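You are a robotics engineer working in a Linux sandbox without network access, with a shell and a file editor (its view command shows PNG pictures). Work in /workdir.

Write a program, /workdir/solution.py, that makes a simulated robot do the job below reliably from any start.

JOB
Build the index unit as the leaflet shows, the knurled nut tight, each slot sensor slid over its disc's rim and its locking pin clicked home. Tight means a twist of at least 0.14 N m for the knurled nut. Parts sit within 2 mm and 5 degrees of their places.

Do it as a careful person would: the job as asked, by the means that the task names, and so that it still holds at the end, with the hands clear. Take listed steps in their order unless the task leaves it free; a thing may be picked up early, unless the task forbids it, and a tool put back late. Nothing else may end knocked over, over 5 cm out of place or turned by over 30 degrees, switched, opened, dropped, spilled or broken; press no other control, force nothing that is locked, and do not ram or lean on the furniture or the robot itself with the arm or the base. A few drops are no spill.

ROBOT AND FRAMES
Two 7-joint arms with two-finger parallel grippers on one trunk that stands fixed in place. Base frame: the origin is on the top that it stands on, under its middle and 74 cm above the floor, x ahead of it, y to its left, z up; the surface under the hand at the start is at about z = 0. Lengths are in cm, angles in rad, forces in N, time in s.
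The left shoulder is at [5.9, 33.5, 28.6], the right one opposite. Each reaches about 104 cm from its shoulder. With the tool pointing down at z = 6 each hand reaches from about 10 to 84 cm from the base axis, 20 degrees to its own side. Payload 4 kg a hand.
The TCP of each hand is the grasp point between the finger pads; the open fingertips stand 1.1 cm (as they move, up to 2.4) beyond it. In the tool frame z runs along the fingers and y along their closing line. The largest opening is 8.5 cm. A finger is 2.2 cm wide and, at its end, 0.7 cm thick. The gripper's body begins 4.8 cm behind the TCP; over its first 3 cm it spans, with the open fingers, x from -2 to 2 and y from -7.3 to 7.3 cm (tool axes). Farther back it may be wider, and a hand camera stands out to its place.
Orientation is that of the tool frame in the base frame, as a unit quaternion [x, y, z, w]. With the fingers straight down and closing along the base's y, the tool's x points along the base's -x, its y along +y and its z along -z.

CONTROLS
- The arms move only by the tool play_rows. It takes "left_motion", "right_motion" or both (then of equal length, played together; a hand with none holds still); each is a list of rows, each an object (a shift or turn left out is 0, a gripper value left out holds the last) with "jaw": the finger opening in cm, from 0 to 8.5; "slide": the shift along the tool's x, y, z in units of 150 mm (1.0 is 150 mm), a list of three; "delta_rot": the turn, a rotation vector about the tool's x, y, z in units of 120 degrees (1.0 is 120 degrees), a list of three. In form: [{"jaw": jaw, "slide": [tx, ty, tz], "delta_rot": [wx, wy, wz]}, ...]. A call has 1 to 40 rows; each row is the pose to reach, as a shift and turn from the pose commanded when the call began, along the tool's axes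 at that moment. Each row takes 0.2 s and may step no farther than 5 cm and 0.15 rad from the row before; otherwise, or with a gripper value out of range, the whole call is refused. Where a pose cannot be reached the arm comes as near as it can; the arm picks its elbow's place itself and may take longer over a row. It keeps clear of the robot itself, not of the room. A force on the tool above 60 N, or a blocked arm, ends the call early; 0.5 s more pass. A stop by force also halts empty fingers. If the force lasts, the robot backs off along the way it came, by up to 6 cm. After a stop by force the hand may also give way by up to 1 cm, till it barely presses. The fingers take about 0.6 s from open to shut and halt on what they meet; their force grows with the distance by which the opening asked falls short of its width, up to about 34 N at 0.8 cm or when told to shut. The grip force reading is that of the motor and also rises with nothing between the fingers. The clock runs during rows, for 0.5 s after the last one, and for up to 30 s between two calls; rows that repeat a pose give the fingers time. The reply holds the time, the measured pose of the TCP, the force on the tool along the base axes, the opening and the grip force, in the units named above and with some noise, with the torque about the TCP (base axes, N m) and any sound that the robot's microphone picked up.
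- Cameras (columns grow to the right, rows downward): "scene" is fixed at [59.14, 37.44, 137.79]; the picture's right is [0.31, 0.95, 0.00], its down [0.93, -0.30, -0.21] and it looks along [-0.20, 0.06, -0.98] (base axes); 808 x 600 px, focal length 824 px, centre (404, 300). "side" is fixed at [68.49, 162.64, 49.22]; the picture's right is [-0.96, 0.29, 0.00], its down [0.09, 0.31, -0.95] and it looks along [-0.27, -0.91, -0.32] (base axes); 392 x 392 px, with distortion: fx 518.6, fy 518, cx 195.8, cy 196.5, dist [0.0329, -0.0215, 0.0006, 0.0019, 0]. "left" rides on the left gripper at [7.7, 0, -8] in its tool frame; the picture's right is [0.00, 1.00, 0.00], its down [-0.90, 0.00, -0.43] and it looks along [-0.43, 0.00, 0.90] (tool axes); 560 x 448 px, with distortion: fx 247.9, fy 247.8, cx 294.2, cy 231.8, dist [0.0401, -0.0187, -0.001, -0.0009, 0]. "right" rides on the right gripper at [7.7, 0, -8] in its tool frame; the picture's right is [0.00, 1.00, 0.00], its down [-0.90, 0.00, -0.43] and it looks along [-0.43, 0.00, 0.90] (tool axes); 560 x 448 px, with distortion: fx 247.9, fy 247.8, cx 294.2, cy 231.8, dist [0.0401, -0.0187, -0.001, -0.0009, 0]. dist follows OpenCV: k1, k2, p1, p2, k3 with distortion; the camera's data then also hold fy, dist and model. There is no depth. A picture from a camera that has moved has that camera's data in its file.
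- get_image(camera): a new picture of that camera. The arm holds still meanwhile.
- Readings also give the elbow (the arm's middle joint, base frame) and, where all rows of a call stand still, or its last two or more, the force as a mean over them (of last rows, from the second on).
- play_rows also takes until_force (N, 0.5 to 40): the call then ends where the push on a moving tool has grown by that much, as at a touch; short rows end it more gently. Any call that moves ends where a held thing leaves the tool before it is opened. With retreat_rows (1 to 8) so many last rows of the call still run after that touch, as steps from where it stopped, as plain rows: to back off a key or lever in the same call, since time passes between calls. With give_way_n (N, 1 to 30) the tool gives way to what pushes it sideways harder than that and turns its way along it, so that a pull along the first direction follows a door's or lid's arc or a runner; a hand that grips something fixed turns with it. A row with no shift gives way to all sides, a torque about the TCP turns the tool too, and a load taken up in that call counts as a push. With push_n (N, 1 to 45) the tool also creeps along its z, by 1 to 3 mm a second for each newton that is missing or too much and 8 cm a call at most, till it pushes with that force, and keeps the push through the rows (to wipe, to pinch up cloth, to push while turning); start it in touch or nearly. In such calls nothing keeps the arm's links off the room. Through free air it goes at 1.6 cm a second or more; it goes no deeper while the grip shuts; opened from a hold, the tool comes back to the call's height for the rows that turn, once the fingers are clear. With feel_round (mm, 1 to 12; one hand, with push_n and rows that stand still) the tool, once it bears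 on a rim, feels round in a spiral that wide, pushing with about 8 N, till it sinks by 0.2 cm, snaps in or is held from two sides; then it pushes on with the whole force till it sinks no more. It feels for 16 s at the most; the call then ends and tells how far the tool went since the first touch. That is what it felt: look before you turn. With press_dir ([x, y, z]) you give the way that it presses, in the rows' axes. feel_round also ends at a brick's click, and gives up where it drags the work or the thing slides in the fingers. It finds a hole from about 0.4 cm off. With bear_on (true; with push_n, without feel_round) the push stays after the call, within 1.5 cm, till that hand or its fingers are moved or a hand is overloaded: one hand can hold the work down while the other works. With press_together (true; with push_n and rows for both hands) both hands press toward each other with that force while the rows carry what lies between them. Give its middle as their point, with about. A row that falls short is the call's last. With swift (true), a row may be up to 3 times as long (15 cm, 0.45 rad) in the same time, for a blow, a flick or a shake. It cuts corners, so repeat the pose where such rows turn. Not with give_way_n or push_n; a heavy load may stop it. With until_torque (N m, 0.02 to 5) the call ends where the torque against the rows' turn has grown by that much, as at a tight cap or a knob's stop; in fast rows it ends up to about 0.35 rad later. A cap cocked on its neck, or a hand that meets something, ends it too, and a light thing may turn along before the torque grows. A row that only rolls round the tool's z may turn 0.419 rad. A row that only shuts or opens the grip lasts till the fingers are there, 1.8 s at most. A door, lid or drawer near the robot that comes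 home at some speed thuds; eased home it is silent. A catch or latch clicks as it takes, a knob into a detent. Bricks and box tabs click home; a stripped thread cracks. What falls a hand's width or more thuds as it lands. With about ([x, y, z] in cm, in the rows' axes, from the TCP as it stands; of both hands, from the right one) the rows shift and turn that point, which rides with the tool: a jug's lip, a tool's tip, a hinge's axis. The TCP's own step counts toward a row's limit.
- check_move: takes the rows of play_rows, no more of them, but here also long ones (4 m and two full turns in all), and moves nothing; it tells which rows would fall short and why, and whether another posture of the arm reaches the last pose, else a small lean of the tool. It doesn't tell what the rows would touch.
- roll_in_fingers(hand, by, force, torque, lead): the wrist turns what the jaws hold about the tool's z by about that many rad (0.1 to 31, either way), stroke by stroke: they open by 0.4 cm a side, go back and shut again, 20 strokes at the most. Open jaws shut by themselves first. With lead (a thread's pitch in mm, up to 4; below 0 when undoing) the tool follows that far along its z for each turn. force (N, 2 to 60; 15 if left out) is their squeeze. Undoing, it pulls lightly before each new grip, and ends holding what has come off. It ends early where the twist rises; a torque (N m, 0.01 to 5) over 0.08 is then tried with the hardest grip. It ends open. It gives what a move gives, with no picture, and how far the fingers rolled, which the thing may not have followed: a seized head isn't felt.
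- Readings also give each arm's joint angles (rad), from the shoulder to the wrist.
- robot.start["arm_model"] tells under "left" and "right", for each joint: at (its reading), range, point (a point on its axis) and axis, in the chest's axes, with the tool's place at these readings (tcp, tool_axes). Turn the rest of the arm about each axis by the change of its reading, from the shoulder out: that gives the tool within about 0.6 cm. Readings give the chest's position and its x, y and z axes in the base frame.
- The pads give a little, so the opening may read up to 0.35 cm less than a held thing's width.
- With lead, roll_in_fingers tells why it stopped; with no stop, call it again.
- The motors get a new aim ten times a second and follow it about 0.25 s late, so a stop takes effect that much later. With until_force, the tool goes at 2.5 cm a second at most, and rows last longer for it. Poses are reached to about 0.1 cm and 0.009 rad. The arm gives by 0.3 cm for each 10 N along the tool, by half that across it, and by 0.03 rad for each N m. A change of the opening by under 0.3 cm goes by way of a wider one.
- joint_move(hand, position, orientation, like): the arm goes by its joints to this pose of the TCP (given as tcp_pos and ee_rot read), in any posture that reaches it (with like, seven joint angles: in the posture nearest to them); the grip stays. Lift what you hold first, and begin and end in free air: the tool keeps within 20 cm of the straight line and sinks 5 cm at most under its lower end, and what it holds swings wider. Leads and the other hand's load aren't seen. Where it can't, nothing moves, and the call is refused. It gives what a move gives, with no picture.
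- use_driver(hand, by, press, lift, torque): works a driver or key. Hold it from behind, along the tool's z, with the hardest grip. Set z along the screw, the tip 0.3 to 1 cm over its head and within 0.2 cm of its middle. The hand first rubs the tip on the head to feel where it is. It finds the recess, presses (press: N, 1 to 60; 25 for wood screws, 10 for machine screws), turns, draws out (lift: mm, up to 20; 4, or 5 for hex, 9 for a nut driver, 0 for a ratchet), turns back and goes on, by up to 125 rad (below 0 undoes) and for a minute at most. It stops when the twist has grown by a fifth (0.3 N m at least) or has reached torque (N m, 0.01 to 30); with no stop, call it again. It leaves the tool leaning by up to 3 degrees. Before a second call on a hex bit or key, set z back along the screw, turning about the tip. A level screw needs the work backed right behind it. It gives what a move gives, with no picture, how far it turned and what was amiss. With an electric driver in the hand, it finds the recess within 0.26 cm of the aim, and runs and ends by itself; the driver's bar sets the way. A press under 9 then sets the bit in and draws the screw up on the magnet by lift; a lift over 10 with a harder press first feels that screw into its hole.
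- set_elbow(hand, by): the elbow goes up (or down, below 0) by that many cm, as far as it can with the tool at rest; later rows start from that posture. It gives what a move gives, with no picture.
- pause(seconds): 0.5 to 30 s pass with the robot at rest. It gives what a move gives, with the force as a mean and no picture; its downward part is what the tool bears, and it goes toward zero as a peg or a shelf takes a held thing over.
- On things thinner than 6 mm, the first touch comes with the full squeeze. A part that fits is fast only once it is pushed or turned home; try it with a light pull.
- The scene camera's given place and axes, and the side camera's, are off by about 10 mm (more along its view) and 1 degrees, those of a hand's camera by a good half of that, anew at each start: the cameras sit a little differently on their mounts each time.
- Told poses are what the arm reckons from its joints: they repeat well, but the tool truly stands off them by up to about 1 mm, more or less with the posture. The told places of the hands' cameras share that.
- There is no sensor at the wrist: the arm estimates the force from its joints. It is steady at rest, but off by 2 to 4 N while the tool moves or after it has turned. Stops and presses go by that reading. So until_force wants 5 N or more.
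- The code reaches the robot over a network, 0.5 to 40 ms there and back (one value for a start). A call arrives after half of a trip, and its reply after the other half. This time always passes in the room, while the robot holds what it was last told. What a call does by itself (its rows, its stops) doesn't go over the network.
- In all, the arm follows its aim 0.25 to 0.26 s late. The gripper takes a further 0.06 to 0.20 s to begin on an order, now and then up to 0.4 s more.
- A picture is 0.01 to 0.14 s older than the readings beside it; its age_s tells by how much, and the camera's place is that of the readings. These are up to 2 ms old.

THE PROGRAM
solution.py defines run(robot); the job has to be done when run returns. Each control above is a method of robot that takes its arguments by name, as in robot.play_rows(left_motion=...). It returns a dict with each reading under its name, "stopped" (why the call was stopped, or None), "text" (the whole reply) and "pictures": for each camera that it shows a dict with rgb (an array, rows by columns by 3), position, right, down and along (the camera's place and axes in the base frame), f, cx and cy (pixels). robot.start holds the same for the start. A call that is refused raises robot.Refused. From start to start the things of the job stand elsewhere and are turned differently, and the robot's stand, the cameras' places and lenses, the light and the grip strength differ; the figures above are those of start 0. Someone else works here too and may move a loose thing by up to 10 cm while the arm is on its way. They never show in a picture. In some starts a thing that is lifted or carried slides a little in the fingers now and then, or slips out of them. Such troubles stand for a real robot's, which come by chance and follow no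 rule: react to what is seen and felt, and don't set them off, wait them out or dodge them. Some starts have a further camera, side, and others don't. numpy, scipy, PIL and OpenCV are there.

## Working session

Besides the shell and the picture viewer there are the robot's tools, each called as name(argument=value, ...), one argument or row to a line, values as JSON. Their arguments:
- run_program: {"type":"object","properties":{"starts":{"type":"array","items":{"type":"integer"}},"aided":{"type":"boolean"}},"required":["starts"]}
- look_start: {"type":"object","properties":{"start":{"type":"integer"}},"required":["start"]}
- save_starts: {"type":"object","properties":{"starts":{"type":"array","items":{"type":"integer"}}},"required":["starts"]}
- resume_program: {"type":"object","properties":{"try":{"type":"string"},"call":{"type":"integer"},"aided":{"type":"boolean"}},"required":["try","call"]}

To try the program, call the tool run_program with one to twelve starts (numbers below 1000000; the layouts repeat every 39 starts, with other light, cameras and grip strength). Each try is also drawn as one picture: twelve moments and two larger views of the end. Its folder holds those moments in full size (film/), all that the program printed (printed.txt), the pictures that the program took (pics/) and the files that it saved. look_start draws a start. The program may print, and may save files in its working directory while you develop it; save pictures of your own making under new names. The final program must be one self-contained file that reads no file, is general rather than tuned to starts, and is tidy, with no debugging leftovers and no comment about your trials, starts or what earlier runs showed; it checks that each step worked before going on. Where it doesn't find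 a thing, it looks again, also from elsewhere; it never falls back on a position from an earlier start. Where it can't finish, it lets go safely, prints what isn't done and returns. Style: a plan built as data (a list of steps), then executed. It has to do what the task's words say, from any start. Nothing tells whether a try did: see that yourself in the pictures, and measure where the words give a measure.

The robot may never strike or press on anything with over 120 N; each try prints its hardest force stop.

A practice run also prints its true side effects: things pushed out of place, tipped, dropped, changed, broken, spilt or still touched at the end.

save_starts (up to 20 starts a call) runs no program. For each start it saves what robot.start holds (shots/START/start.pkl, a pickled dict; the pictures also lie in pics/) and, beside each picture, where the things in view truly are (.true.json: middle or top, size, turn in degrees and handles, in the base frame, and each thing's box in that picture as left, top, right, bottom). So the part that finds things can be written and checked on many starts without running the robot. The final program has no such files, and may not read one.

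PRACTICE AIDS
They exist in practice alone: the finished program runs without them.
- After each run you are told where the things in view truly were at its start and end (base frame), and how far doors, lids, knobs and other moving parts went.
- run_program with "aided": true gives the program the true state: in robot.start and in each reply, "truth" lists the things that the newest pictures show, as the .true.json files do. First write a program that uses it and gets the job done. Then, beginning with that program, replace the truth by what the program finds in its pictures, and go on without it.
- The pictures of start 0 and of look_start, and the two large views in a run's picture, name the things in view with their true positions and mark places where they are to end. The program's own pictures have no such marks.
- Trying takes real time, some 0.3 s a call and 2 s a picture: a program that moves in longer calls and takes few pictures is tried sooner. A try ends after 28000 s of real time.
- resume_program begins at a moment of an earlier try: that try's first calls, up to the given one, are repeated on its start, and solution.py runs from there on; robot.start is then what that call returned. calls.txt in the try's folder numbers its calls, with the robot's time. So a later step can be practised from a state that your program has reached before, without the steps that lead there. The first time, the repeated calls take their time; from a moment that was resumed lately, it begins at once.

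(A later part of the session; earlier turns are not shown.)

View /workdir/pics/h3.png

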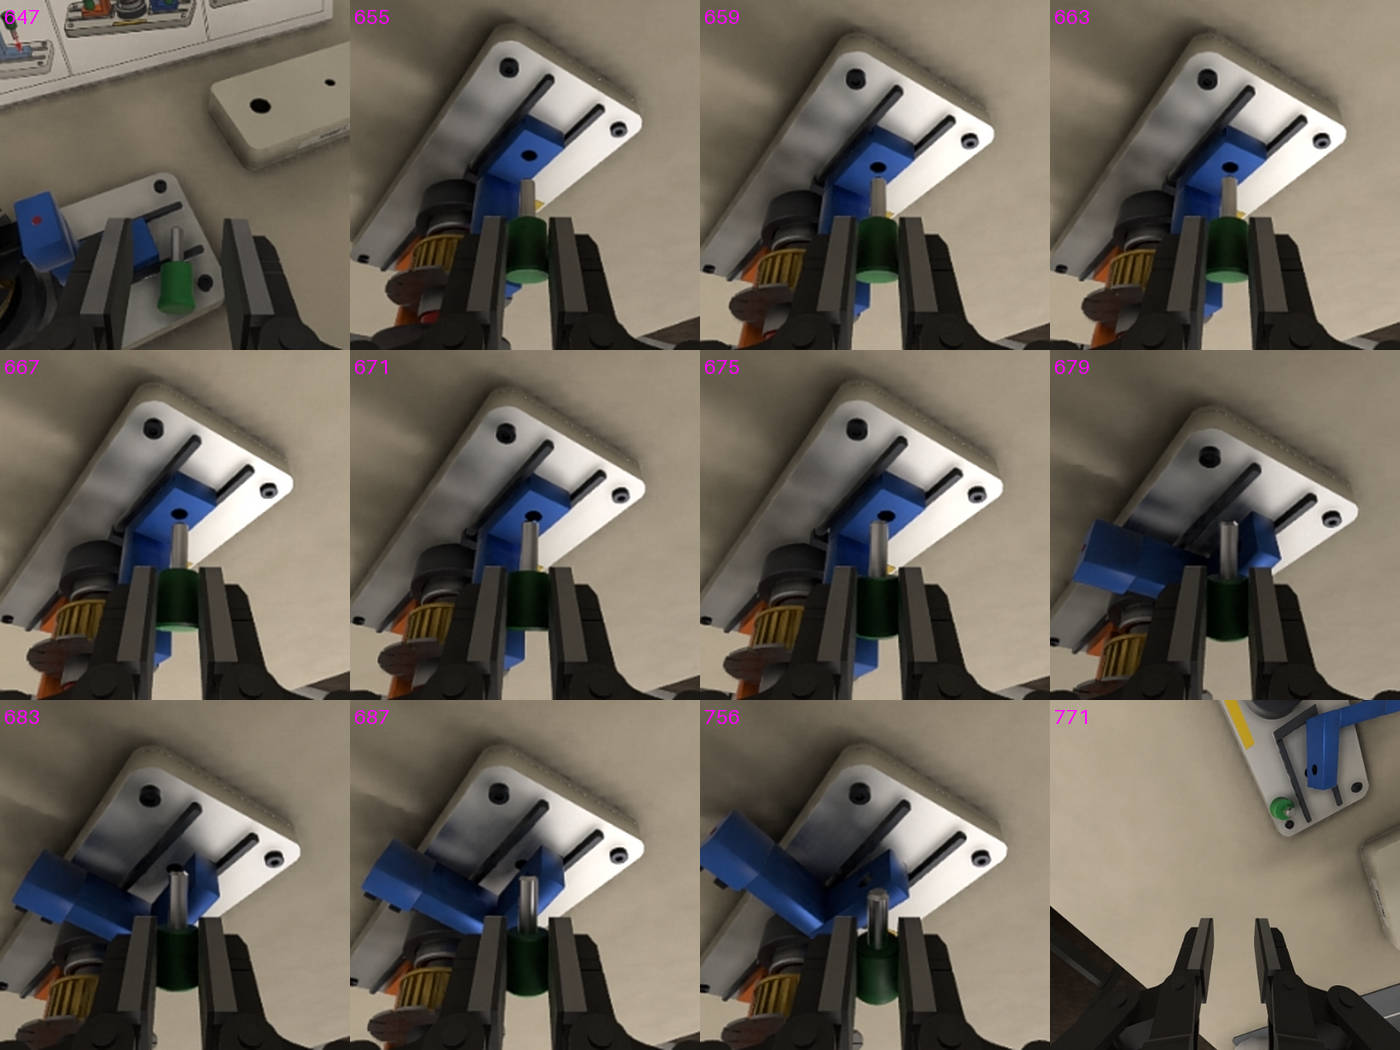

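```bash
cd /workdir && wc -l src/*.py && cat src/70_job.py
```

```text
   99 src/10_geometry.py
   99 src/20_shapes.py
   55 src/25_things.py
   41 src/28_hand.py
  371 src/30_vision.py
   77 src/40_chain.py
  110 src/50_arm.py
  211 src/60_bench.py
  598 src/70_job.py
 1661 total


# ------------------------------------------------------------------- parts

class Part(NamedTuple):
    name: str
    shape: Shape
    kind: str  # ring, rod, pin and nut fit at any turn; keyed has a D bore; a sensor slides along its channel
    seat: np.ndarray  # its place on the plate
    entry: float  # how far above its seat it may first meet something
    width: float  # across the grip
    grip: float  # the fingertips' height above its foot
    push: float = 9  # the force that seats it, N


class Grip(NamedTuple):
    tool: np.ndarray
    width: float
    opening: float


PARTS = [
    Part('bearing', BEARING, 'ring', pose(z=1.7), 0.8, 3.2, 0.95),
    Part('shaft', SHAFT, 'rod', pose(z=1.8), 1.5, 1.15, 3.0),
    Part('pulley', PULLEY, 'keyed', pose(z=4.1), 5.9, 4.0, 0.3),
    Part('slotted disc', SLOTTED_DISC, 'keyed', pose(z=5.9), 4.1, 2.4, 0.33),
    Part('spacer', SPACER, 'ring', pose(z=7.0), 3.0, 2.0, 0.2),
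    Part('home disc', HOME_DISC, 'keyed', pose(z=8.0), 2.0, 2.4, 0.33),
    Part('nut', NUT, 'nut', pose(z=9.9), 0.1, 2.6, 0.35, 6),
    Part('short sensor', SHORT_SENSOR, 'sensor', pose(3.73, 0, 1.2), 0.3, 2.0, 3.4),
    Part('tall sensor', TALL_SENSOR, 'sensor', pose(-3.73, 0, 1.2, 180), 0.3, 2.0, 4.8),
    Part('first pin', PIN, 'pin', pose(6.1, 0, 0.4), 1.8, 1.5, 2.1, 20),
    Part('second pin', PIN, 'pin', pose(-6.1, 0, 0.4), 1.8, 1.5, 2.1, 20)]
PART = {part.name: part for part in PARTS}
# Colourful parts are found first, so that the drab ones are not taken for them.
FINDING_ORDER = sorted(PARTS, key=lambda part: (part.shape.drab, -part.width))

ATTEMPTS = 8
TILTS = [0, 5, -5, 11, -11, 16, -16, 23, -23, 32, -32, 45, -45, 55, -55, -62]
PAD = 1.1  # half a finger's width
OPENINGS = 1.4, 0.4  # how much wider than a part the fingers come down round it, with room and without
RUN_IN = 2.5  # how far behind its seat a sensor is set down
STROKE, PITCH, NUT_HOME, NUT_PRESS, PRESS_JAW = 260, 0.125, 9.15, 46, 1.2
NUDGES = [(0, 0)] + [radius * unit(np.radians(angle)) for radius, step in ((0.1, 90), (0.2, 45), (0.32, 30))
                     for angle in range(0, 360, step)]


def slant(tool):
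    return 180 - lean(tool)


def standing_handles(part, frame, corner):
    """Where a standing part can be gripped: the pads' middle, the hand's yaws from there, and the width."""
    places = [(0, part.grip, range(0, 360, 15))]
    if part.kind == 'sensor':
        places = [(0.55, part.grip, (0, 180)), (0.9, part.grip, (0, 180)), (-0.15, part.grip + 0.8, (0, 180)),
                  (-0.55, part.grip, (90, 270))]
    return [(frame @ pose(x, 0, z + corner), yaws, part.width) for x, z, yaws in places]


def fallen_handles(part, frame, corner):
    """The same for a fallen part: round all of it, or across a stretch of its length."""
    shape, along = part.shape, pose(yaw=heading(frame[:, 2]))
    lengthwise = (90, 270) * int(abs(lean(frame) - 90) < 8 or shape.height < 2)
    bites = [(shape.points, range(0, 360, 45) if upside_down(frame) else lengthwise)]
    for z in [] if upside_down(frame) else [min(part.grip + corner, shape.height), *np.arange(0.5, shape.height, 1.5)]:
        touched = [prism for prism in shape.solids if prism.low - PAD < z < prism.high + PAD]
        bites.append((at_height(np.vstack([prism.corners for prism in touched]), z), (0, 180)))
    for points, yaws in bites:
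        points = apply(inverse(along) @ frame, points)
        (x, y, _), width = (points.min(0) + points.max(0)) / 2, np.ptp(points[:, int(0 in yaws)])
        ground = max(shape.heights(frame).min(), points[:, 2].min() - 0.3)
        for room in (0.15, 0.4) * int(width < 7):
            yield along @ pose(x, y, ground + room + corner), yaws, width


def grips(part, frame, tilt):
    """The grips with that tilt on the part. A tilted pad reaches lower, with its corner."""
    corner = PAD * np.abs(unit(np.radians(tilt))).sum()
    for middle, yaws, width in (standing_handles if stands(frame) else fallen_handles)(part, frame, corner):
        for yaw in yaws:
            yield middle @ tool_pose([0, 0, 0], yaw, tilt) @ pose(z=PAD - fingertip(width)), width


class Handler:
    """Finds parts, picks them up and puts them in their places, with the left arm."""

    def __init__(self, robot):
        self.arm, self.idle_arm = Arm(robot, 'left'), Arm(robot, 'right')
        self.bench = Bench(self.arm)
        self.loose, self.examined = set(PART), set()
        self.sides = cycle([90, -90, 60, -120, 120, -60])  # the hand's yaws for second looks
        self.hold = None  # the held part's pose in the tool's frame
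        self.flat = 0.0  # the shaft's turn on the plate

    def plate(self):
        return self.bench.frame('plate')

    def wound(self, tool):
        """How far the wrist is wound from the middle of its range."""
        return wrap(heading(-tool[:, 0]) - self.bench.easy_yaw(tool[:, 3]))

    # ---- finding a part

    def guesses(self, part):
        """Frames where the part may be: where it was last, then nearby, then anywhere."""
        bench = self.bench

        def likely(views, area):
            for found in bench.sightings(part.name, part.shape, views, area):
                yield from [frame for score, frame in found[:6] if score > FAIR]
            yield from [frame for score, frame in found[:6] if score > FAINT]

        if part.name in bench.things:
            last = bench.frame(part.name)
            yield last
            with suppress(OutOfReach):
                views = [view for yaw in (-90, 90) for view in bench.views_over(last[:3, 3] * [1, 1, 0], 28, yaw)]
                yield from likely(views, around(last, 20))
        for yaw in 90, -90:
            yield from likely(bench.survey(yaw), TABLE)

    def over_seat(self, part, views):
        """How well the views show the part on its way into its seat, upright or caught askew."""
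        shape, others = part.shape, self.bench.others(part.name)
        heights = np.outer(np.arange(0, part.entry + 0.1, 0.1), [0, 0, 1])
        upright = best_fit(shape, [self.plate() @ part.seat], heights, views, others)
        upright = settle(shape, upright, views, others, rise=0.3)
        askew = settle_askew(shape, upright, views, others)
        return [(odds * likeness(shape, frame, views, others), frame) for odds, frame in ((1, upright), (0.7, askew))]

    def examine(self, part, guess):
        """Looks for the part from close by: its likeness, its frame, and the views.

        It takes a second pair of views unless, at the first look, the part plainly stands there."""
        bench, point = self.bench, apply(guess, part.shape.middle)
        bench.things[part.name] = part.shape, guess
        first_look = part.name not in self.examined
        self.examined.add(part.name)
        views, area = [], around(shift(point), 5)
        for side in 0, next(self.sides):
            views += bench.views_over(np.r_[point[:2], min(point[2], 5)], 14 + part.shape.height / 2, side)
            stages = bench.sightings(part.name, part.shape, views, area)
            score, frame = next(stages)[0]
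            if score > PLAIN and first_look and apart(frame, guess) < 0.6:
                return score, frame, views
        found = [(score, frame)] + self.over_seat(part, views)
        while best_first(found)[0][0] < BEYOND_DOUBT and (more := next(stages, None)):
            found += more
        return *best_first(found)[0], views

    def search(self, part):
        """Notes where the part is; gives the close views that show it."""
        tried = []
        for guess in self.guesses(part):
            if any(apart(guess, other) < 2.5 for other in tried):
                continue
            tried.append(guess)
            try:
                score, frame, views = self.examine(part, guess)
                if score > 0.8 * FAIR and np.hypot(*(frame - guess)[:2, 3]) > 3:
                    score, frame, views = self.examine(part, frame)
            except OutOfReach:
                continue
            if score > FAIR * (0.95 if part.shape.drab else 1.2):
                frame = find_turn(part.shape, frame, views) if part.kind == 'keyed' and stands(frame) else frame
                self.bench.things[part.name] = part.shape, frame
                return views
        raise Stuck(f'the {part.name} was not found')

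    def follow_neighbours(self, part, views):
        """Looks for the loose parts that are missing from the views; tells whether any has moved."""
        bench, moved = self.bench, False
        for name in sorted(self.loose & bench.things.keys() - {part.name}):
            if all(bench.is_gone(name, view) for view in views):
                last = bench.frame(name)
                self.search(PART[name])
                moved |= apart(last, bench.frame(name)) > 0.5
        return moved

    # ---- choosing a grip

    def seats(self, part):
        seat = self.plate() @ part.seat
        yaws = {'keyed': [self.flat], 'sensor': [0]}.get(part.kind, range(0, 360, 15))
        return [seat @ pose(yaw=yaw) for yaw in yaws]

    def seat_strain(self, part, tool, width):
        too_steep = slant(tool) > {'nut': 3, 'sensor': 46}.get(part.kind, 66)
        if too_steep or abs(width - part.width) > 0.2 or part.kind == 'nut' and abs(self.wound(tool) - STROKE / 2) > 8:
            return np.inf
        strain = self.bench.strain(tool, width + 1, (0, 2, part.entry + 3))
        if part.kind == 'sensor':
            behind = shift(RUN_IN * (self.plate() @ part.seat)[:3, 0]) @ tool
            strain = max(strain, self.bench.strain(behind, width, (0, 3)))
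        return strain

    def rests(self, part, postures, heights=(0,)):
        """Free places in front of the plate where a part can be set down and gripped anew."""
        spots = [self.plate() @ pose(x, y) for y, x in grid([-9, -13, -17], [-12, -6, -18, 0, -24, 6])]
        free = [spot for spot in spots if self.arm.chain.spans(tool_pose(spot[:3, 3], 0))
                and clearance(apply(spot, at_height(circle(2.5), 1)), self.bench.others(part.name)).min() > 2.5]
        postures = [part.shape.grounded(shift(-apply(posture, part.shape.middle)) @ posture) for posture in postures]
        return [spot @ pose(z=z, yaw=yaw) @ posture
                for spot in free[:2] for z, yaw in grid(heights, range(0, 360, 30)) for posture in postures]

    def rest_strain(self, part, tool, width):
        return self.bench.strain(tool, width + 1, (0, 3))

    def drop_strain(self, part, tool, width):
        """For a place where the part is let go before it bears: the lower, the better."""
        return self.rest_strain(part, tool, width) + tool[2, 3]

    def pick_strain(self, tool, jaw):
        return self.bench.strain(tool, jaw, (0, 2, 5, 12))

    def promising(self, part, places):
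        """Those of the places from where a second grip takes the part to its seat, or stands it up."""
        seat = self.seats(part)[0]
        holds = [(inverse(place) @ tool, width) for place in places[:1] for tilt in TILTS
                 for tool, width in grips(part, place, tilt)]
        holds = [(hold, width) for hold, width in holds if hold[2, 2] < -0.6
                 and (not stands(places[0]) or np.isfinite(self.seat_strain(part, seat @ hold, width)))]
        return [place for place in places
                if any(self.pick_strain(place @ hold, width + OPENINGS[0]) < 6 for hold, width in holds)]

    def choose(self, part, places, strain, opening):
        """The easiest grip that takes the part to one of the places, and that place; or None."""
        frame, places = self.bench.frame(part.name), np.reshape(places, (-1, 4, 4))
        best, choice, known = np.inf, None, {}
        for tilt in TILTS:
            if choice and abs(tilt) > slant(choice[0].tool) + 13.5:
                break
            for start, width in grips(part, frame, tilt):
                ends = places @ (inverse(frame) @ start)
                level = (np.abs(ends[:, 2, 1]) < 0.3) & (ends[:, 2, 2] < -0.4)
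                if not level.any():
                    continue
                picking = self.pick_strain(start, width + opening) + slant(start) / 20
                for place, end in zip(places[level], ends[level]):
                    key = tuple(end.round(2).flat)
                    if picking < best and key not in known:
                        known[key] = strain(part, end, width) + slant(end) / 20
                    if picking + known.get(key, 0) < best:
                        best, choice = picking + known[key], (Grip(start, width, width + opening), place)
        return choice

    def destinations(self, part):
        """Lists of places that the part may go to next, the best first: each with its strain, and if they are seats.

        A fallen part is stood up, or tipped till it falls over by itself, or just brought into the open."""
        frame = self.bench.frame(part.name)
        if stands(frame) or part.kind in ('rod', 'pin'):
            yield self.seats(part), self.seat_strain, True
        if not stands(frame):
            leaning = [[pose(pitch=pitch)] for pitch in ((0,) if part.kind in ('rod', 'pin') else (0, 18, 33))]
            tipped = [pose(pitch=75) @ pose(yaw=spin) for spin in range(0, 360, 45) if upside_down(frame)]
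            for postures in *leaning, tipped:
                yield self.rests(part, postures, [0, 0.3, 0.6, 0.9]), self.drop_strain, False
        places = self.rests(part, [pose() if stands(frame) else frame])
        yield self.promising(part, places), self.rest_strain, False
        yield places, self.rest_strain, False

    def plan_move(self, part):
        """A grip, a place, and whether that is the part's seat."""
        for opening in OPENINGS:
            for places, strain, seated in self.destinations(part):
                if choice := self.choose(part, places, strain, opening):
                    return *choice, seated
        raise Trouble(f'the {part.name} cannot be gripped where it is')

    # ---- handling

    def pick(self, part, grip, views):
        """Grips the part; gives the frame where it stands."""
        arm, bench = self.arm, self.bench
        seen = bench.frame(part.name)
        arm.grip(grip.opening)
        views = [*views, bench.view_from(raised(grip.tool, part.shape.heights(seen).max() + 5 - grip.tool[2, 3]))]
        if not bench.shows(part.name, views[-1]):
            raise Trouble(f'the {part.name} is no longer there')
        frame = settle(part.shape, seen, views, bench.others(part.name), rise=0.3)
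        if stands(frame) and part.kind != 'sensor':
            frame[:3, :3] = seen[:3, :3]
        tool = frame @ inverse(seen) @ grip.tool
        if stands(frame) and part.kind == 'keyed':
            frame = find_turn(part.shape, frame, views)
        if not arm.line(tool, 0.5, until_force=10) and apart(arm.aim, tool) > 0.3:
            raise Trouble(f'the fingers met something above the {part.name}')
        arm.grip(0)
        if abs(arm.jaw() - grip.width) > 0.4:
            raise Trouble(f'the fingers missed the {part.name}')
        self.hold = inverse(arm.tool()) @ frame
        self.hold[1, 3] = (inverse(tool) @ frame)[1, 3]
        del bench.things[part.name]
        return frame

    def carry(self, part, place):
        """Brings the held part to just above the place."""
        self.bench.load = at_height(apply(self.hold, part.shape.points), 0.1)
        self.bench.travel(raised(place, 1.5) @ inverse(self.hold))
        self.bench.load = self.bench.load[:0]

    def check_hold(self, part):
        """Sees how the part sits in the fingers by now; if that is not made out, it is taken to hang by its top.

        Its turn shows only roughly, and not on the black disc."""
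        if self.arm.jaw() < 0.3:
            raise Trouble(f'the {part.name} slipped out')
        view = self.bench.view()
        score, hold = held_pose(part.shape, self.hold, view, part.width > 2 * PAD)
        if score < FAINT:
            self.hold = inverse(view.tool) @ raised(view.tool @ self.hold, part.grip - part.shape.height)
            raise Trouble(f'the {part.name} has shifted in the fingers')
        turn = turn_error(part.shape, view.tool @ hold, [view]) if part.shape in (PULLEY, SLOTTED_DISC) else 0
        self.hold = hold @ pose(yaw=turn / 2)

    def lower(self, place, height, force):
        """Lowers the held part from that height till it bears; tells how far above the place it stays."""
        tool = place @ inverse(self.hold)
        self.arm.line(raised(tool, height), 0.5)
        self.arm.line(raised(tool, -0.2 - force / 20), 0.15, until_force=force)
        return self.arm.tool()[2, 3] - tool[2, 3]

    def set_down(self, part, place):
        self.carry(part, place)
        self.check_hold(part)
        self.lower(place, 0.6, 6)

    def put_back(self, part, home):
        """Sets the held part down by feel where it came from, else on a free place, else right under the hand."""
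        arm = self.arm
        for place in [home] + self.rests(part, [home]):
            with suppress(OutOfReach):
                if np.isfinite(self.rest_strain(part, place @ inverse(self.hold), arm.jaw())):
                    self.carry(part, place)
                    break
        arm.line(raised(arm.aim, -apply(arm.aim, np.vstack(fingers(arm.jaw())))[:, 2].min()), 0.2, until_force=7)

    def let_go(self, part):
        arm, bench = self.arm, self.bench
        if self.hold is not None:
            frame = arm.tool() @ self.hold
            bench.things[part.name] = part.shape, raised(frame, max(-part.shape.heights(frame).min(), 0))
        self.hold, bench.load = None, bench.load[:0]
        arm.line(arm.tool())
        arm.grip(min(max(part.width, arm.jaw()) + 1, 8.5))
        arm.lift(max(part.shape.heights(bench.frame(part.name)).max() + 5 - arm.aim[2, 3], 1))

    def tries(self, part):
        """Small shifts and turns with which to feel for the way in."""
        turns = [side * angle for angle in range(12, 181, 12) for side in (1, -1)] * (part.kind == 'keyed')
        shifts, turns = [shift(nudge) for nudge in NUDGES], [pose(yaw=angle) for angle in turns]
        return shifts[:1] + turns[:2] + shifts[:5] + turns[2:] + shifts[5:]

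    def insert(self, part, seat):
        arm, gap = self.arm, part.entry
        self.carry(part, raised(seat, part.entry))
        for attempt in self.tries(part):
            if np.isinf(self.bench.strain(seat @ attempt @ inverse(self.hold), part.width, [gap + 0.3])):
                continue
            self.check_hold(part)
            arm.sounds = ''
            gap = self.lower(seat @ attempt, gap + 0.3, part.push)
            if 'snap' in arm.sounds if part.kind == 'pin' else gap < 0.45:
                break
            arm.lift(1 if part.kind == 'pin' else 0.5)
        else:
            raise Trouble(f'the {part.name} did not go in')
        if part.kind == 'keyed':
            self.flat += heading(attempt[:, 0])
        elif part.kind == 'pin':
            self.lower(seat @ attempt, gap, part.push)
        elif part.kind == 'nut':
            arm.line(raised(arm.aim, -0.4))
            arm.turn(seat[:, 3], -STROKE, PITCH * STROKE / 360)

    def slide_in(self, part, seat):
        """Feels a rail with the sensor's foot, then for the channel beside it, and slides the sensor to the stop."""
        arm, behind = self.arm, seat @ pose(RUN_IN)
        self.carry(part, raised(behind, part.entry))
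        self.check_hold(part)
        rail = self.lower(behind @ pose(y=0.4), part.entry + 0.3, part.push)
        for yaw, y in grid([0, 1.5, -1.5], [0, 0.07, -0.07, 0.14, -0.14, 0.21, -0.21]):
            arm.lift(0.3)
            gap = self.lower(behind @ pose(y=y, yaw=yaw), rail + 0.3, part.push)
            if gap < rail - 0.11:
                break
        else:
            raise Trouble(f'the {part.name} did not drop into its channel')
        in_channel = pose(0, y, gap - 0.08, yaw) @ inverse(self.hold)
        arm.line(behind @ in_channel)
        arm.line(seat @ pose(-0.2) @ in_channel, 0.2, until_force=18)
        if (inverse(seat) @ arm.tool() @ self.hold)[0, 3] > 0.35:
            arm.line(behind @ in_channel, 0.3)
            raise Trouble(f'the {part.name} did not slide home')

    def move(self, part):
        """Takes the part to its seat, or only to where it can be gripped better; tells whether it sits."""
        bench, views = self.bench, self.search(part)
        if apart(bench.frame(part.name), self.plate() @ part.seat) < 0.3 and lean(bench.frame(part.name)) < 5:
            return True
        if self.follow_neighbours(part, views):
            views = self.search(part)
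        grip, place, seated = self.plan_move(part)
        deliver = self.set_down if not seated else self.slide_in if part.kind == 'sensor' else self.insert
        try:
            home = self.pick(part, grip, views)
            try:
                deliver(part, place)
            except Trouble:
                if self.arm.jaw() > 0.3:
                    self.put_back(part, home)
                raise
        except Trouble:
            self.let_go(part)
            raise
        self.let_go(part)
        bench.things[part.name] = part.shape, place
        return seated and bench.sits_square(part.name, bench.view())

    def fit(self, name):
        if not any(self.move(PART[name]) for _ in range(5)):
            raise Trouble(f'no grip takes the {name} to its place')
        self.loose.discard(name)


# --------------------------------------------------------------------- job

class Builder(Handler):
    """The steps of the job."""

    def make_room(self):
        for arm, height in (self.arm, SURVEY_HEIGHT), (self.idle_arm, 40):
            arm.line(raised(arm.aim, height - arm.aim[2, 3]))
        at = self.idle_arm.chain.at
        if not self.idle_arm.sweep(np.array([at[0], -0.3, 0, 1.7, 0, 1.74, at[6]])):
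            raise Trouble('the idle arm did not get out of the way')

    def look_around(self):
        self.bench.get_bearings(FINDING_ORDER)

    def views_round(self, height):
        """Views of the axis from all sides, with the fingertips at that height."""
        self.arm.grip(6)
        return [self.bench.view_from(self.over_nut(height, 6, wound)) for wound in range(-144, 145, 72)]

    def inspect(self, height, *names):
        """Checks these parts from all sides, and gives the views. The next attempt fits a missing one anew."""
        for name in names:
            if name in self.loose:
                self.fit(name)
        views = self.views_round(height)
        if missing := [name for name in names if sum(self.bench.shows(name, view) for view in views) < 2]:
            self.loose.update(missing)
            raise Trouble(f'the {missing[0]} is not in its place')
        return views

    def find_flat(self):
        seat, views = self.plate() @ PART['shaft'].seat, self.inspect(6.5, 'shaft')
        self.flat = heading((inverse(seat) @ find_turn(SHAFT, settle(SHAFT, seat, views, rise=0.3), views))[:, 0])

    def over_nut(self, height, jaw, wound=STROKE / 2):
        """The tool's pose on the axis with the fingertips at that height above the plate's foot."""
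        point = apply(self.plate(), [0, 0, height + fingertip(jaw)])
        return tool_pose(point, self.bench.easy_yaw(point) + wound)

    def hover(self, tool, jaw):
        """Brings the open hand to just above that pose on the axis; on the axis it only rolls."""
        arm = self.arm
        if np.hypot(*(arm.aim - tool)[:2, 3]) < 0.7 and slant(arm.aim) < 3:
            arm.line(raised(arm.aim, tool[2, 3] + 2.5 - arm.aim[2, 3]))
            arm.turn(arm.aim[:, 3], self.wound(tool) - self.wound(arm.aim), pace=20)
            arm.lift_elbow()
        else:
            self.bench.travel(raised(tool, 4))
        arm.line(raised(tool, 2.5), jaw=jaw)

    def turn_nut(self, height, angle, push):
        """One stroke with the fingers round the nut, whose foot is at that height."""
        arm, nut = self.arm, PART['nut']
        start = self.over_nut(height + nut.grip, nut.width, -angle / 2)
        self.hover(start, 6)
        arm.line(start, 1, until_force=10)
        arm.grip(0)
        if abs(arm.jaw() - nut.width) < 0.4:
            arm.line(raised(start, -push / 20))
            arm.turn(start[:, 3], angle, -PITCH * angle / 360 * (push > 0))
            arm.line(raised(arm.aim, push / 20))
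        arm.grip(6)
        arm.line(raised(arm.aim, 2.5))

    def nut_gap(self):
        """Feels how far the nut stands above its seat."""
        top = self.over_nut(NUT_HOME + NUT.height, PRESS_JAW)
        self.hover(top, PRESS_JAW)
        self.arm.line(raised(top, -0.8), 0.12, until_force=8)
        gap = self.arm.tool()[2, 3] - top[2, 3]
        self.arm.line(raised(top, 2))
        return gap

    def run_nut_down(self):
        """Turns the nut till it sinks no more. The push keeps the shaft from turning along."""
        gap, lead = self.nut_gap(), PITCH * STROKE / 360
        while True:
            for left in np.arange(max(gap, 0), -lead, -lead):
                self.turn_nut(NUT_HOME + max(left, 0), -STROKE, 8)
            before, gap = gap, self.nut_gap()
            if before - gap < lead / 2:
                break
        if abs(gap) > 0.3:
            raise Trouble('the nut does not run down its thread')
        self.bench.things['nut'] = NUT, self.plate() @ pose(z=NUT_HOME)

    def notch_angle(self):
        seat, views = self.plate() @ PART['home disc'].seat, self.views_round(15.5)
        others = self.bench.others('home disc')
        frame = find_notch(settle(HOME_DISC, seat, views, others, rise=0.3), views, others)
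        return heading((inverse(seat) @ frame)[:, 0])

    def tighten_nut(self):
        """Pressing on the nut brakes the shaft in its bearing, while the fingertips turn the nut.

        The brake holds more than the twist that is asked for, so the nut is tight once it drags the discs along."""
        arm, top = self.arm, self.over_nut(NUT_HOME + NUT.height, PRESS_JAW)
        before = self.notch_angle()
        self.hover(top, PRESS_JAW)
        arm.line(raised(top, 0.3))
        idle, lead, presses = arm.reading('contact_force')[2], np.array([0, 0, -1.0]), []
        for angle in 0, 0, 0, 20, 40, 60, 80:
            steady = arm.line(shift(lead) @ turned(top, top[:, 3], -angle), 0.25)
            presses.append(arm.reading('contact_force')[2] - idle)
            lead += np.r_[(top - arm.tool())[:2, 3] / 2, (presses[-1] - NUT_PRESS) / 25] if steady else [0, 0, 0.1]
            lead = np.clip(lead, [-0.5, -0.5, -2.8], 0.5)
            if arm.jaw() > PRESS_JAW + 0.6:
                break
        arm.lift(2 - lead[2], 0.3)
        if np.median(presses) < NUT_PRESS - 4 or wrap(before - self.notch_angle()) < 30:
            self.turn_nut(NUT_HOME, -90, 8)
            raise Trouble('the nut did not drag the braked shaft along')

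    def aim_notch(self, tolerance, share):
        """Turns the stack by that share of the notch's error; a disc may also be off within its bore's play."""
        for _ in range(5):
            angle = self.notch_angle()
            if abs(angle) < tolerance:
                return
            self.turn_nut(NUT_HOME, -share * angle, 0)
        raise Trouble('the notch does not face the stripe')

    def withdraw(self):
        self.arm.lift(SURVEY_HEIGHT - self.arm.aim[2, 3], 2)


PLAN = [
    ('make room', Builder.make_room),
    ('find the parts', Builder.look_around),
    ('put the bearing into its housing', Builder.fit, 'bearing'),
    ('put the shaft into the bearing', Builder.fit, 'shaft'),
    ("find the shaft's flat", Builder.find_flat),
    ('put the pulley on the shaft', Builder.fit, 'pulley'),
    ('put the slotted disc on the shaft', Builder.fit, 'slotted disc'),
    ('put the spacer on the shaft', Builder.fit, 'spacer'),
    ('put the home disc on the shaft', Builder.fit, 'home disc'),
    ('set the nut on the thread', Builder.fit, 'nut'),
    ('run the nut down', Builder.run_nut_down),
    ('tighten the nut', Builder.tighten_nut),
    ('turn the notch toward the stripe', Builder.aim_notch, 2, 1),
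    ('slide the short sensor in', Builder.fit, 'short sensor'),
    ('slide the tall sensor in', Builder.fit, 'tall sensor'),
    ('pin the short sensor', Builder.fit, 'first pin'),
    ('pin the tall sensor', Builder.fit, 'second pin'),
    ('check the notch', Builder.aim_notch, 3.5, 0.6),
    ('check the sensors and pins', Builder.inspect, 17, 'short sensor', 'tall sensor', 'first pin', 'second pin'),
    ('take the hand away', Builder.withdraw)]


def carry_out(builder, title, step, *arguments):
    """Tries a step till it works."""
    for _ in range(ATTEMPTS):
        try:
            return step(builder, *arguments)
        except Trouble as trouble:
            print(f'An attempt to {title} failed: {trouble}')
    raise Stuck(f'all {ATTEMPTS} attempts failed')


def run(robot):
    builder = Builder(robot)
    for number, entry in enumerate(PLAN):
        try:
            carry_out(builder, *entry)
        except Stuck as reason:
            with suppress(Trouble):
                builder.withdraw()
            print(f'Stopped, since {reason}. Not done:', '; '.join(title for title, *_ in PLAN[number:]))
            return
    print('The index unit is built.')
```

```bash
cd /workdir && cat src/60_bench.py
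```

```text
# ------------------------------------------------------------------- bench

TABLE = [(-8, 80), (-4, 85)]
# Where the hand stands to look over the table: bearing and distance from its shoulder.
SURVEY = [(55, 48), (25, 48), (-5, 48), (-35, 40), (-70, 28), (-105, 19), (-30, 24), (15, 24), (55, 24)]
SURVEY_HEIGHT = 33
FAINT, FAIR, PLAIN, BEYOND_DOUBT = 0.1, 0.24, 0.33, 0.5  # how like a thing something is in the pictures
LEVERS = [40, 40, 20, 30, 15, 15, 6]  # about how far the hand goes for one rad of each joint
# Looks at the plate that calibrate the camera: yaw from the wrist's middle, tilt, sight, distance.
CALIBRATION = [(130, 0, 10, 24), (130, -30, 28, 19), (60, 25, 5, 19), (45, 0, 25, 18), (0, -30, 28, 19),
               (0, 25, 5, 19), (-45, 0, 0, 18), (-60, 25, 5, 19), (-130, -30, 28, 19), (-130, 0, 25, 18)]


def around(frame, reach):
    return [(middle - reach, middle + reach) for middle in frame[:2, 3]]


class Bench:
    """What stands on the table, and how the working arm looks at it and gets round it."""

    def __init__(self, arm):
        self.arm, self.chain = arm, arm.chain
        self.camera = Camera()
        x, y, _ = arm.chain.shoulder
        self.things = {'left base': (ARM_BASE, pose(x, y)), 'right base': (ARM_BASE, pose(x, -y)),
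                       'trunk': (TRUNK, pose())}
        self.load = np.zeros((0, 4))
        self.shunned = []  # poses that the arm did not get to
        self.failed = []  # sweeps that it did not get through, as their first and last joint angles

    def frame(self, name):
        return self.things[name][1]

    def others(self, name):
        return [thing for other, thing in self.things.items() if other != name]

    def easy_yaw(self, point):
        """The hand's yaw at that point with the wrist in the middle of its range."""
        return heading(self.chain.shoulder - point[:3])

    def gaps(self, tool, jaw, floor=0.0):
        """The room that the hand and its load have to spare, toward each thing and the floor."""
        points, margins = np.hsplit(np.vstack([hand_points(round(jaw, 1)), self.load]), [3])
        distances = [shape.distance(apply(inverse(frame) @ tool, points)) for shape, frame in self.things.values()]
        return (np.array(distances + [apply(tool, points)[:, 2] - floor]) - margins.T).min(1)

    def strain(self, tool, jaw, heights):
        """How awkward it is to hold the hand at those heights above the pose; infinite if it can't be."""
        poses = [raised(tool, height) for height in heights]
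        shunned = any(np.allclose(tool[:2], bad[:2], atol=[0.2, 0.2, 0.1, 1]) for bad in self.shunned)
        if shunned or not all(map(self.chain.spans, poses)):
            return np.inf
        gaps = np.min([self.gaps(goal, jaw) for goal in poses], 0)
        if gaps.min() < 0 or self.chain.solve(poses[-1]) is None or (joints := self.chain.solve(tool)) is None:
            return np.inf
        wound = abs(joints[6]) / self.chain.high[6]
        return 3 * np.sum(np.maximum(1 - gaps / 1.5, 0) ** 2) + 0.4 * wound ** 2 + 3 * (wound > 0.99)

    def leg(self, start, joints, goal, room, ceiling):
        """The lowest way up, over and down to goal with that much room: poses, and the joints of its sweep."""
        lowest, final = int(min(start[2, 3], goal[2, 3], ceiling)), self.chain.solve(goal)
        for height in range(lowest, ceiling + 1, 3):
            up, over = [raised(end, max(0, height - end[2, 3])) for end in (start, goal)]
            first, last = joints, self.chain.solve(over)
            if height > start[2, 3] or joints is None:
                first = self.chain.solve(up, joints)
                if first is None or first[5] >= self.chain.high[5]:
                    break
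            if last is None or final is not None and abs(last[0] - final[0]) > 1:
                continue
            if any(np.allclose([first, last], bad, atol=0.5) for bad in self.failed):
                continue
            way = np.linspace(first, last, int(np.abs((last - first) * LEVERS).max()) + 2)
            floor = 8 if apart(up, over) > 12 else 0
            tools = (self.chain.forward(angles)[0] for angles in np.roll(way, 1, 0))
            if all(self.gaps(tool, self.arm.jaw(), floor).min() > room for tool in tools):
                return up, over, goal, way
        return None

    def route(self, goal):
        """The legs of a way to goal, by way of a lookout if there is no straight one; None if there is no way."""
        start, joints = self.arm.aim, self.arm.joints()
        bearings = sorted(range(-160, 61, 20), key=lambda angle: abs(angle - heading(self.chain.wrist(goal))))
        hubs = [self.lookout(bearing, distance, yaw, height) for distance, height in ((23, 21), (17, SURVEY_HEIGHT))
                for bearing, yaw in grid(bearings, [-90, 90])]
        for limits in (1.2, 35), (0.5, 35), (0.1, 50), (0, 35):
            if leg := self.leg(start, joints, goal, *limits):
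                return [leg]
            for hub in hubs:
                if (second := self.leg(hub, None, goal, *limits)) and (first := self.leg(start, joints, hub, *limits)):
                    return [first, second]
        return None

    def follow(self, up, over, down, way):
        """Goes along a leg; tells whether the arm could."""
        arm = self.arm
        sweeps = [(way[len(way) // 2], None)] * int(np.ptp(way, axis=0)[:6].max() > 1.2) + [(way[-1], over)]
        try:
            if arm.go_straight(up) and all(arm.sweep(*sweep) for sweep in sweeps) and arm.go_straight(down):
                return True
        except OutOfReach:
            self.failed.append(way[[0, -1]])
            return False
        raise Trouble(f'the arm was stopped on its way: {arm.reply["stopped"]}')

    def travel(self, goal):
        for _ in range(5):
            legs = self.route(goal)
            if legs is None:
                break
            if all(self.follow(*leg) for leg in legs):
                return
        self.shunned.append(goal)
        raise OutOfReach('there is no free way')

    def view(self):
        return self.arm.view(self.camera)

    def view_from(self, tool):
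        self.travel(tool)
        return self.view()

    def vantage(self, point, yaw, tilt, sight, distance):
        """The tool's pose that has the point that far from the camera, sight degrees toward the fingers."""
        seen = shift(self.camera.mount[:3, 3]) @ pose(pitch=-sight) @ pose(z=distance)
        return tool_pose(point, self.easy_yaw(point) + yaw, tilt) @ shift(-seen[:3, 3])

    def can_stand(self, tool):
        return all(self.strain(tool, jaw, (0, 3, 8)) < 0.7 for jaw in (2.5, 5.4, self.arm.jaw()))

    def views_over(self, point, distance, wanted_yaw=0):
        """A pair of pictures from above the point, side by side."""
        yaws = sorted(range(-150, 151, 30), key=lambda yaw: abs(yaw - wanted_yaw))
        for extra, aside, tilt, yaw in grid([0, 3, 7, 12], [0, -4, 4], [0, 12, -20, 25, -35], yaws):
            middle = self.vantage(point, yaw, tilt, np.clip(5 - tilt, -5, 30), distance + extra)
            tools = [middle @ pose(y=aside + side) for side in (-5, 5)]
            if all(map(self.can_stand, tools)):
                return [self.view_from(tool) for tool in tools]
        raise OutOfReach('there is no room to look')

    def lookout(self, bearing, distance, yaw, height=SURVEY_HEIGHT):
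        return tool_pose(apply(pose(*self.chain.shoulder[:2], height, bearing), [distance, 0, 0]), bearing + yaw)

    def survey(self, yaw=-90):
        return [self.view_from(self.lookout(*place, yaw)) for place in SURVEY]

    def sightings(self, name, shape, views, area):
        """Ever longer lists of where the views may show the thing.

        It is taken to be flat on the table, then on its side, then on top of something, then leaning on it."""
        others, close = self.others(name), np.ptp(area[0]) < 15
        tops = [frame[2, 3] + prism.high for other, frame in others if lean(frame) < 10 for prism in other.solids]
        levels = [level for level in 0.65 * np.unique(np.round(np.array([0, *tops]) / 0.65)) if level < 11]
        flat = [(rest, turns) for rest, turns in shape.rests if stands(rest) or upside_down(rest)]
        perched = [(raised(rest, level), turns) for level in levels
                   for rest, turns in (shape.rests if level < (3 if close else 1.5) else flat)]
        leaning = [(shape.grounded(pose(pitch=pitch) @ rest), 60)
                   for rest, _ in shape.rests for pitch in (-36, -20, -10, 10, 20, 36) if close]
        found = []
        for rests, tipping in (flat, False), (shape.rests, False), (perched, close), (leaning, close):
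            found = best_first(found + sightings(shape, rests, views, area, others, tipping))
            yield found

    def shows(self, name, view):
        """Whether the view has the thing where it is thought to be."""
        (shape, frame), others = self.things[name], self.others(name)
        seen = settle(shape, frame, [view], others, (4, 2.5, 1.5))
        return apart(seen, frame) < 0.4 and edge_scores(shape, seen, [view], STAY, others)[0] > 0.22

    def sits_square(self, name, view):
        """Whether the view has the thing in its place, and not caught on an edge."""
        (shape, frame), others = self.things[name], self.others(name)
        fits = settle(shape, frame, [view], others, (4, 2.5, 1.5), rise=0.3), settle_askew(shape, frame, [view], others)
        square, askew = [edge_scores(shape, fit, [view], STAY, others)[0] for fit in fits]
        return self.shows(name, view) and square > askew - 0.28

    def is_gone(self, name, view):
        """Whether the view has the thing's place in sight, and not the thing."""
        shape, frame = self.things[name]
        in_sight = view.sees(apply(frame, shape.points), self.others(name)).mean() > 0.8
        return in_sight and apart(frame, view.camera) < 30 and not self.shows(name, view)

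    def learn(self, views, plate, survey):
        """Calibrates on these views of the plate, then finds the leaflet; gives the survey, corrected."""
        self.camera, plate = calibrate(views, plate)
        survey = [View(view.picture, view.tool, view.jaw, self.camera) for view in survey]
        score, leaflet = find_leaflet(survey, plate)
        if score < 0.3:
            raise Trouble('the leaflet was not made out')
        self.things.update(plate=(PLATE, plate), leaflet=(EASEL, leaflet))
        return survey

    def get_bearings(self, parts):
        """Finds the plate, calibrates the camera on it and notes where all else stands."""
        survey = self.survey()
        score, plate = sightings(PLATE, PLATE.rests, survey, TABLE, self.others('plate'))[0]
        if score < 0.12:
            raise Trouble('the plate was not found')
        self.learn(survey, plate, survey)
        tools = [self.vantage(self.frame('plate')[:3, 3], *look) for look in CALIBRATION]
        close = [self.view_from(tool) for tool in tools if self.can_stand(tool)]
        survey = self.learn(close + survey, self.frame('plate'), survey)
        for name, shape in [('board', BOARD)] + [(part.name, part.shape) for part in parts]:
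            self.things.pop(name, None)
            for rests, least in (shape.rests[:1], 0.2), (shape.rests, 0.05):
                score, frame = sightings(shape, rests, survey, TABLE, self.others(name))[0]
                if score > least:
                    self.things[name] = shape, frame
                    break
```

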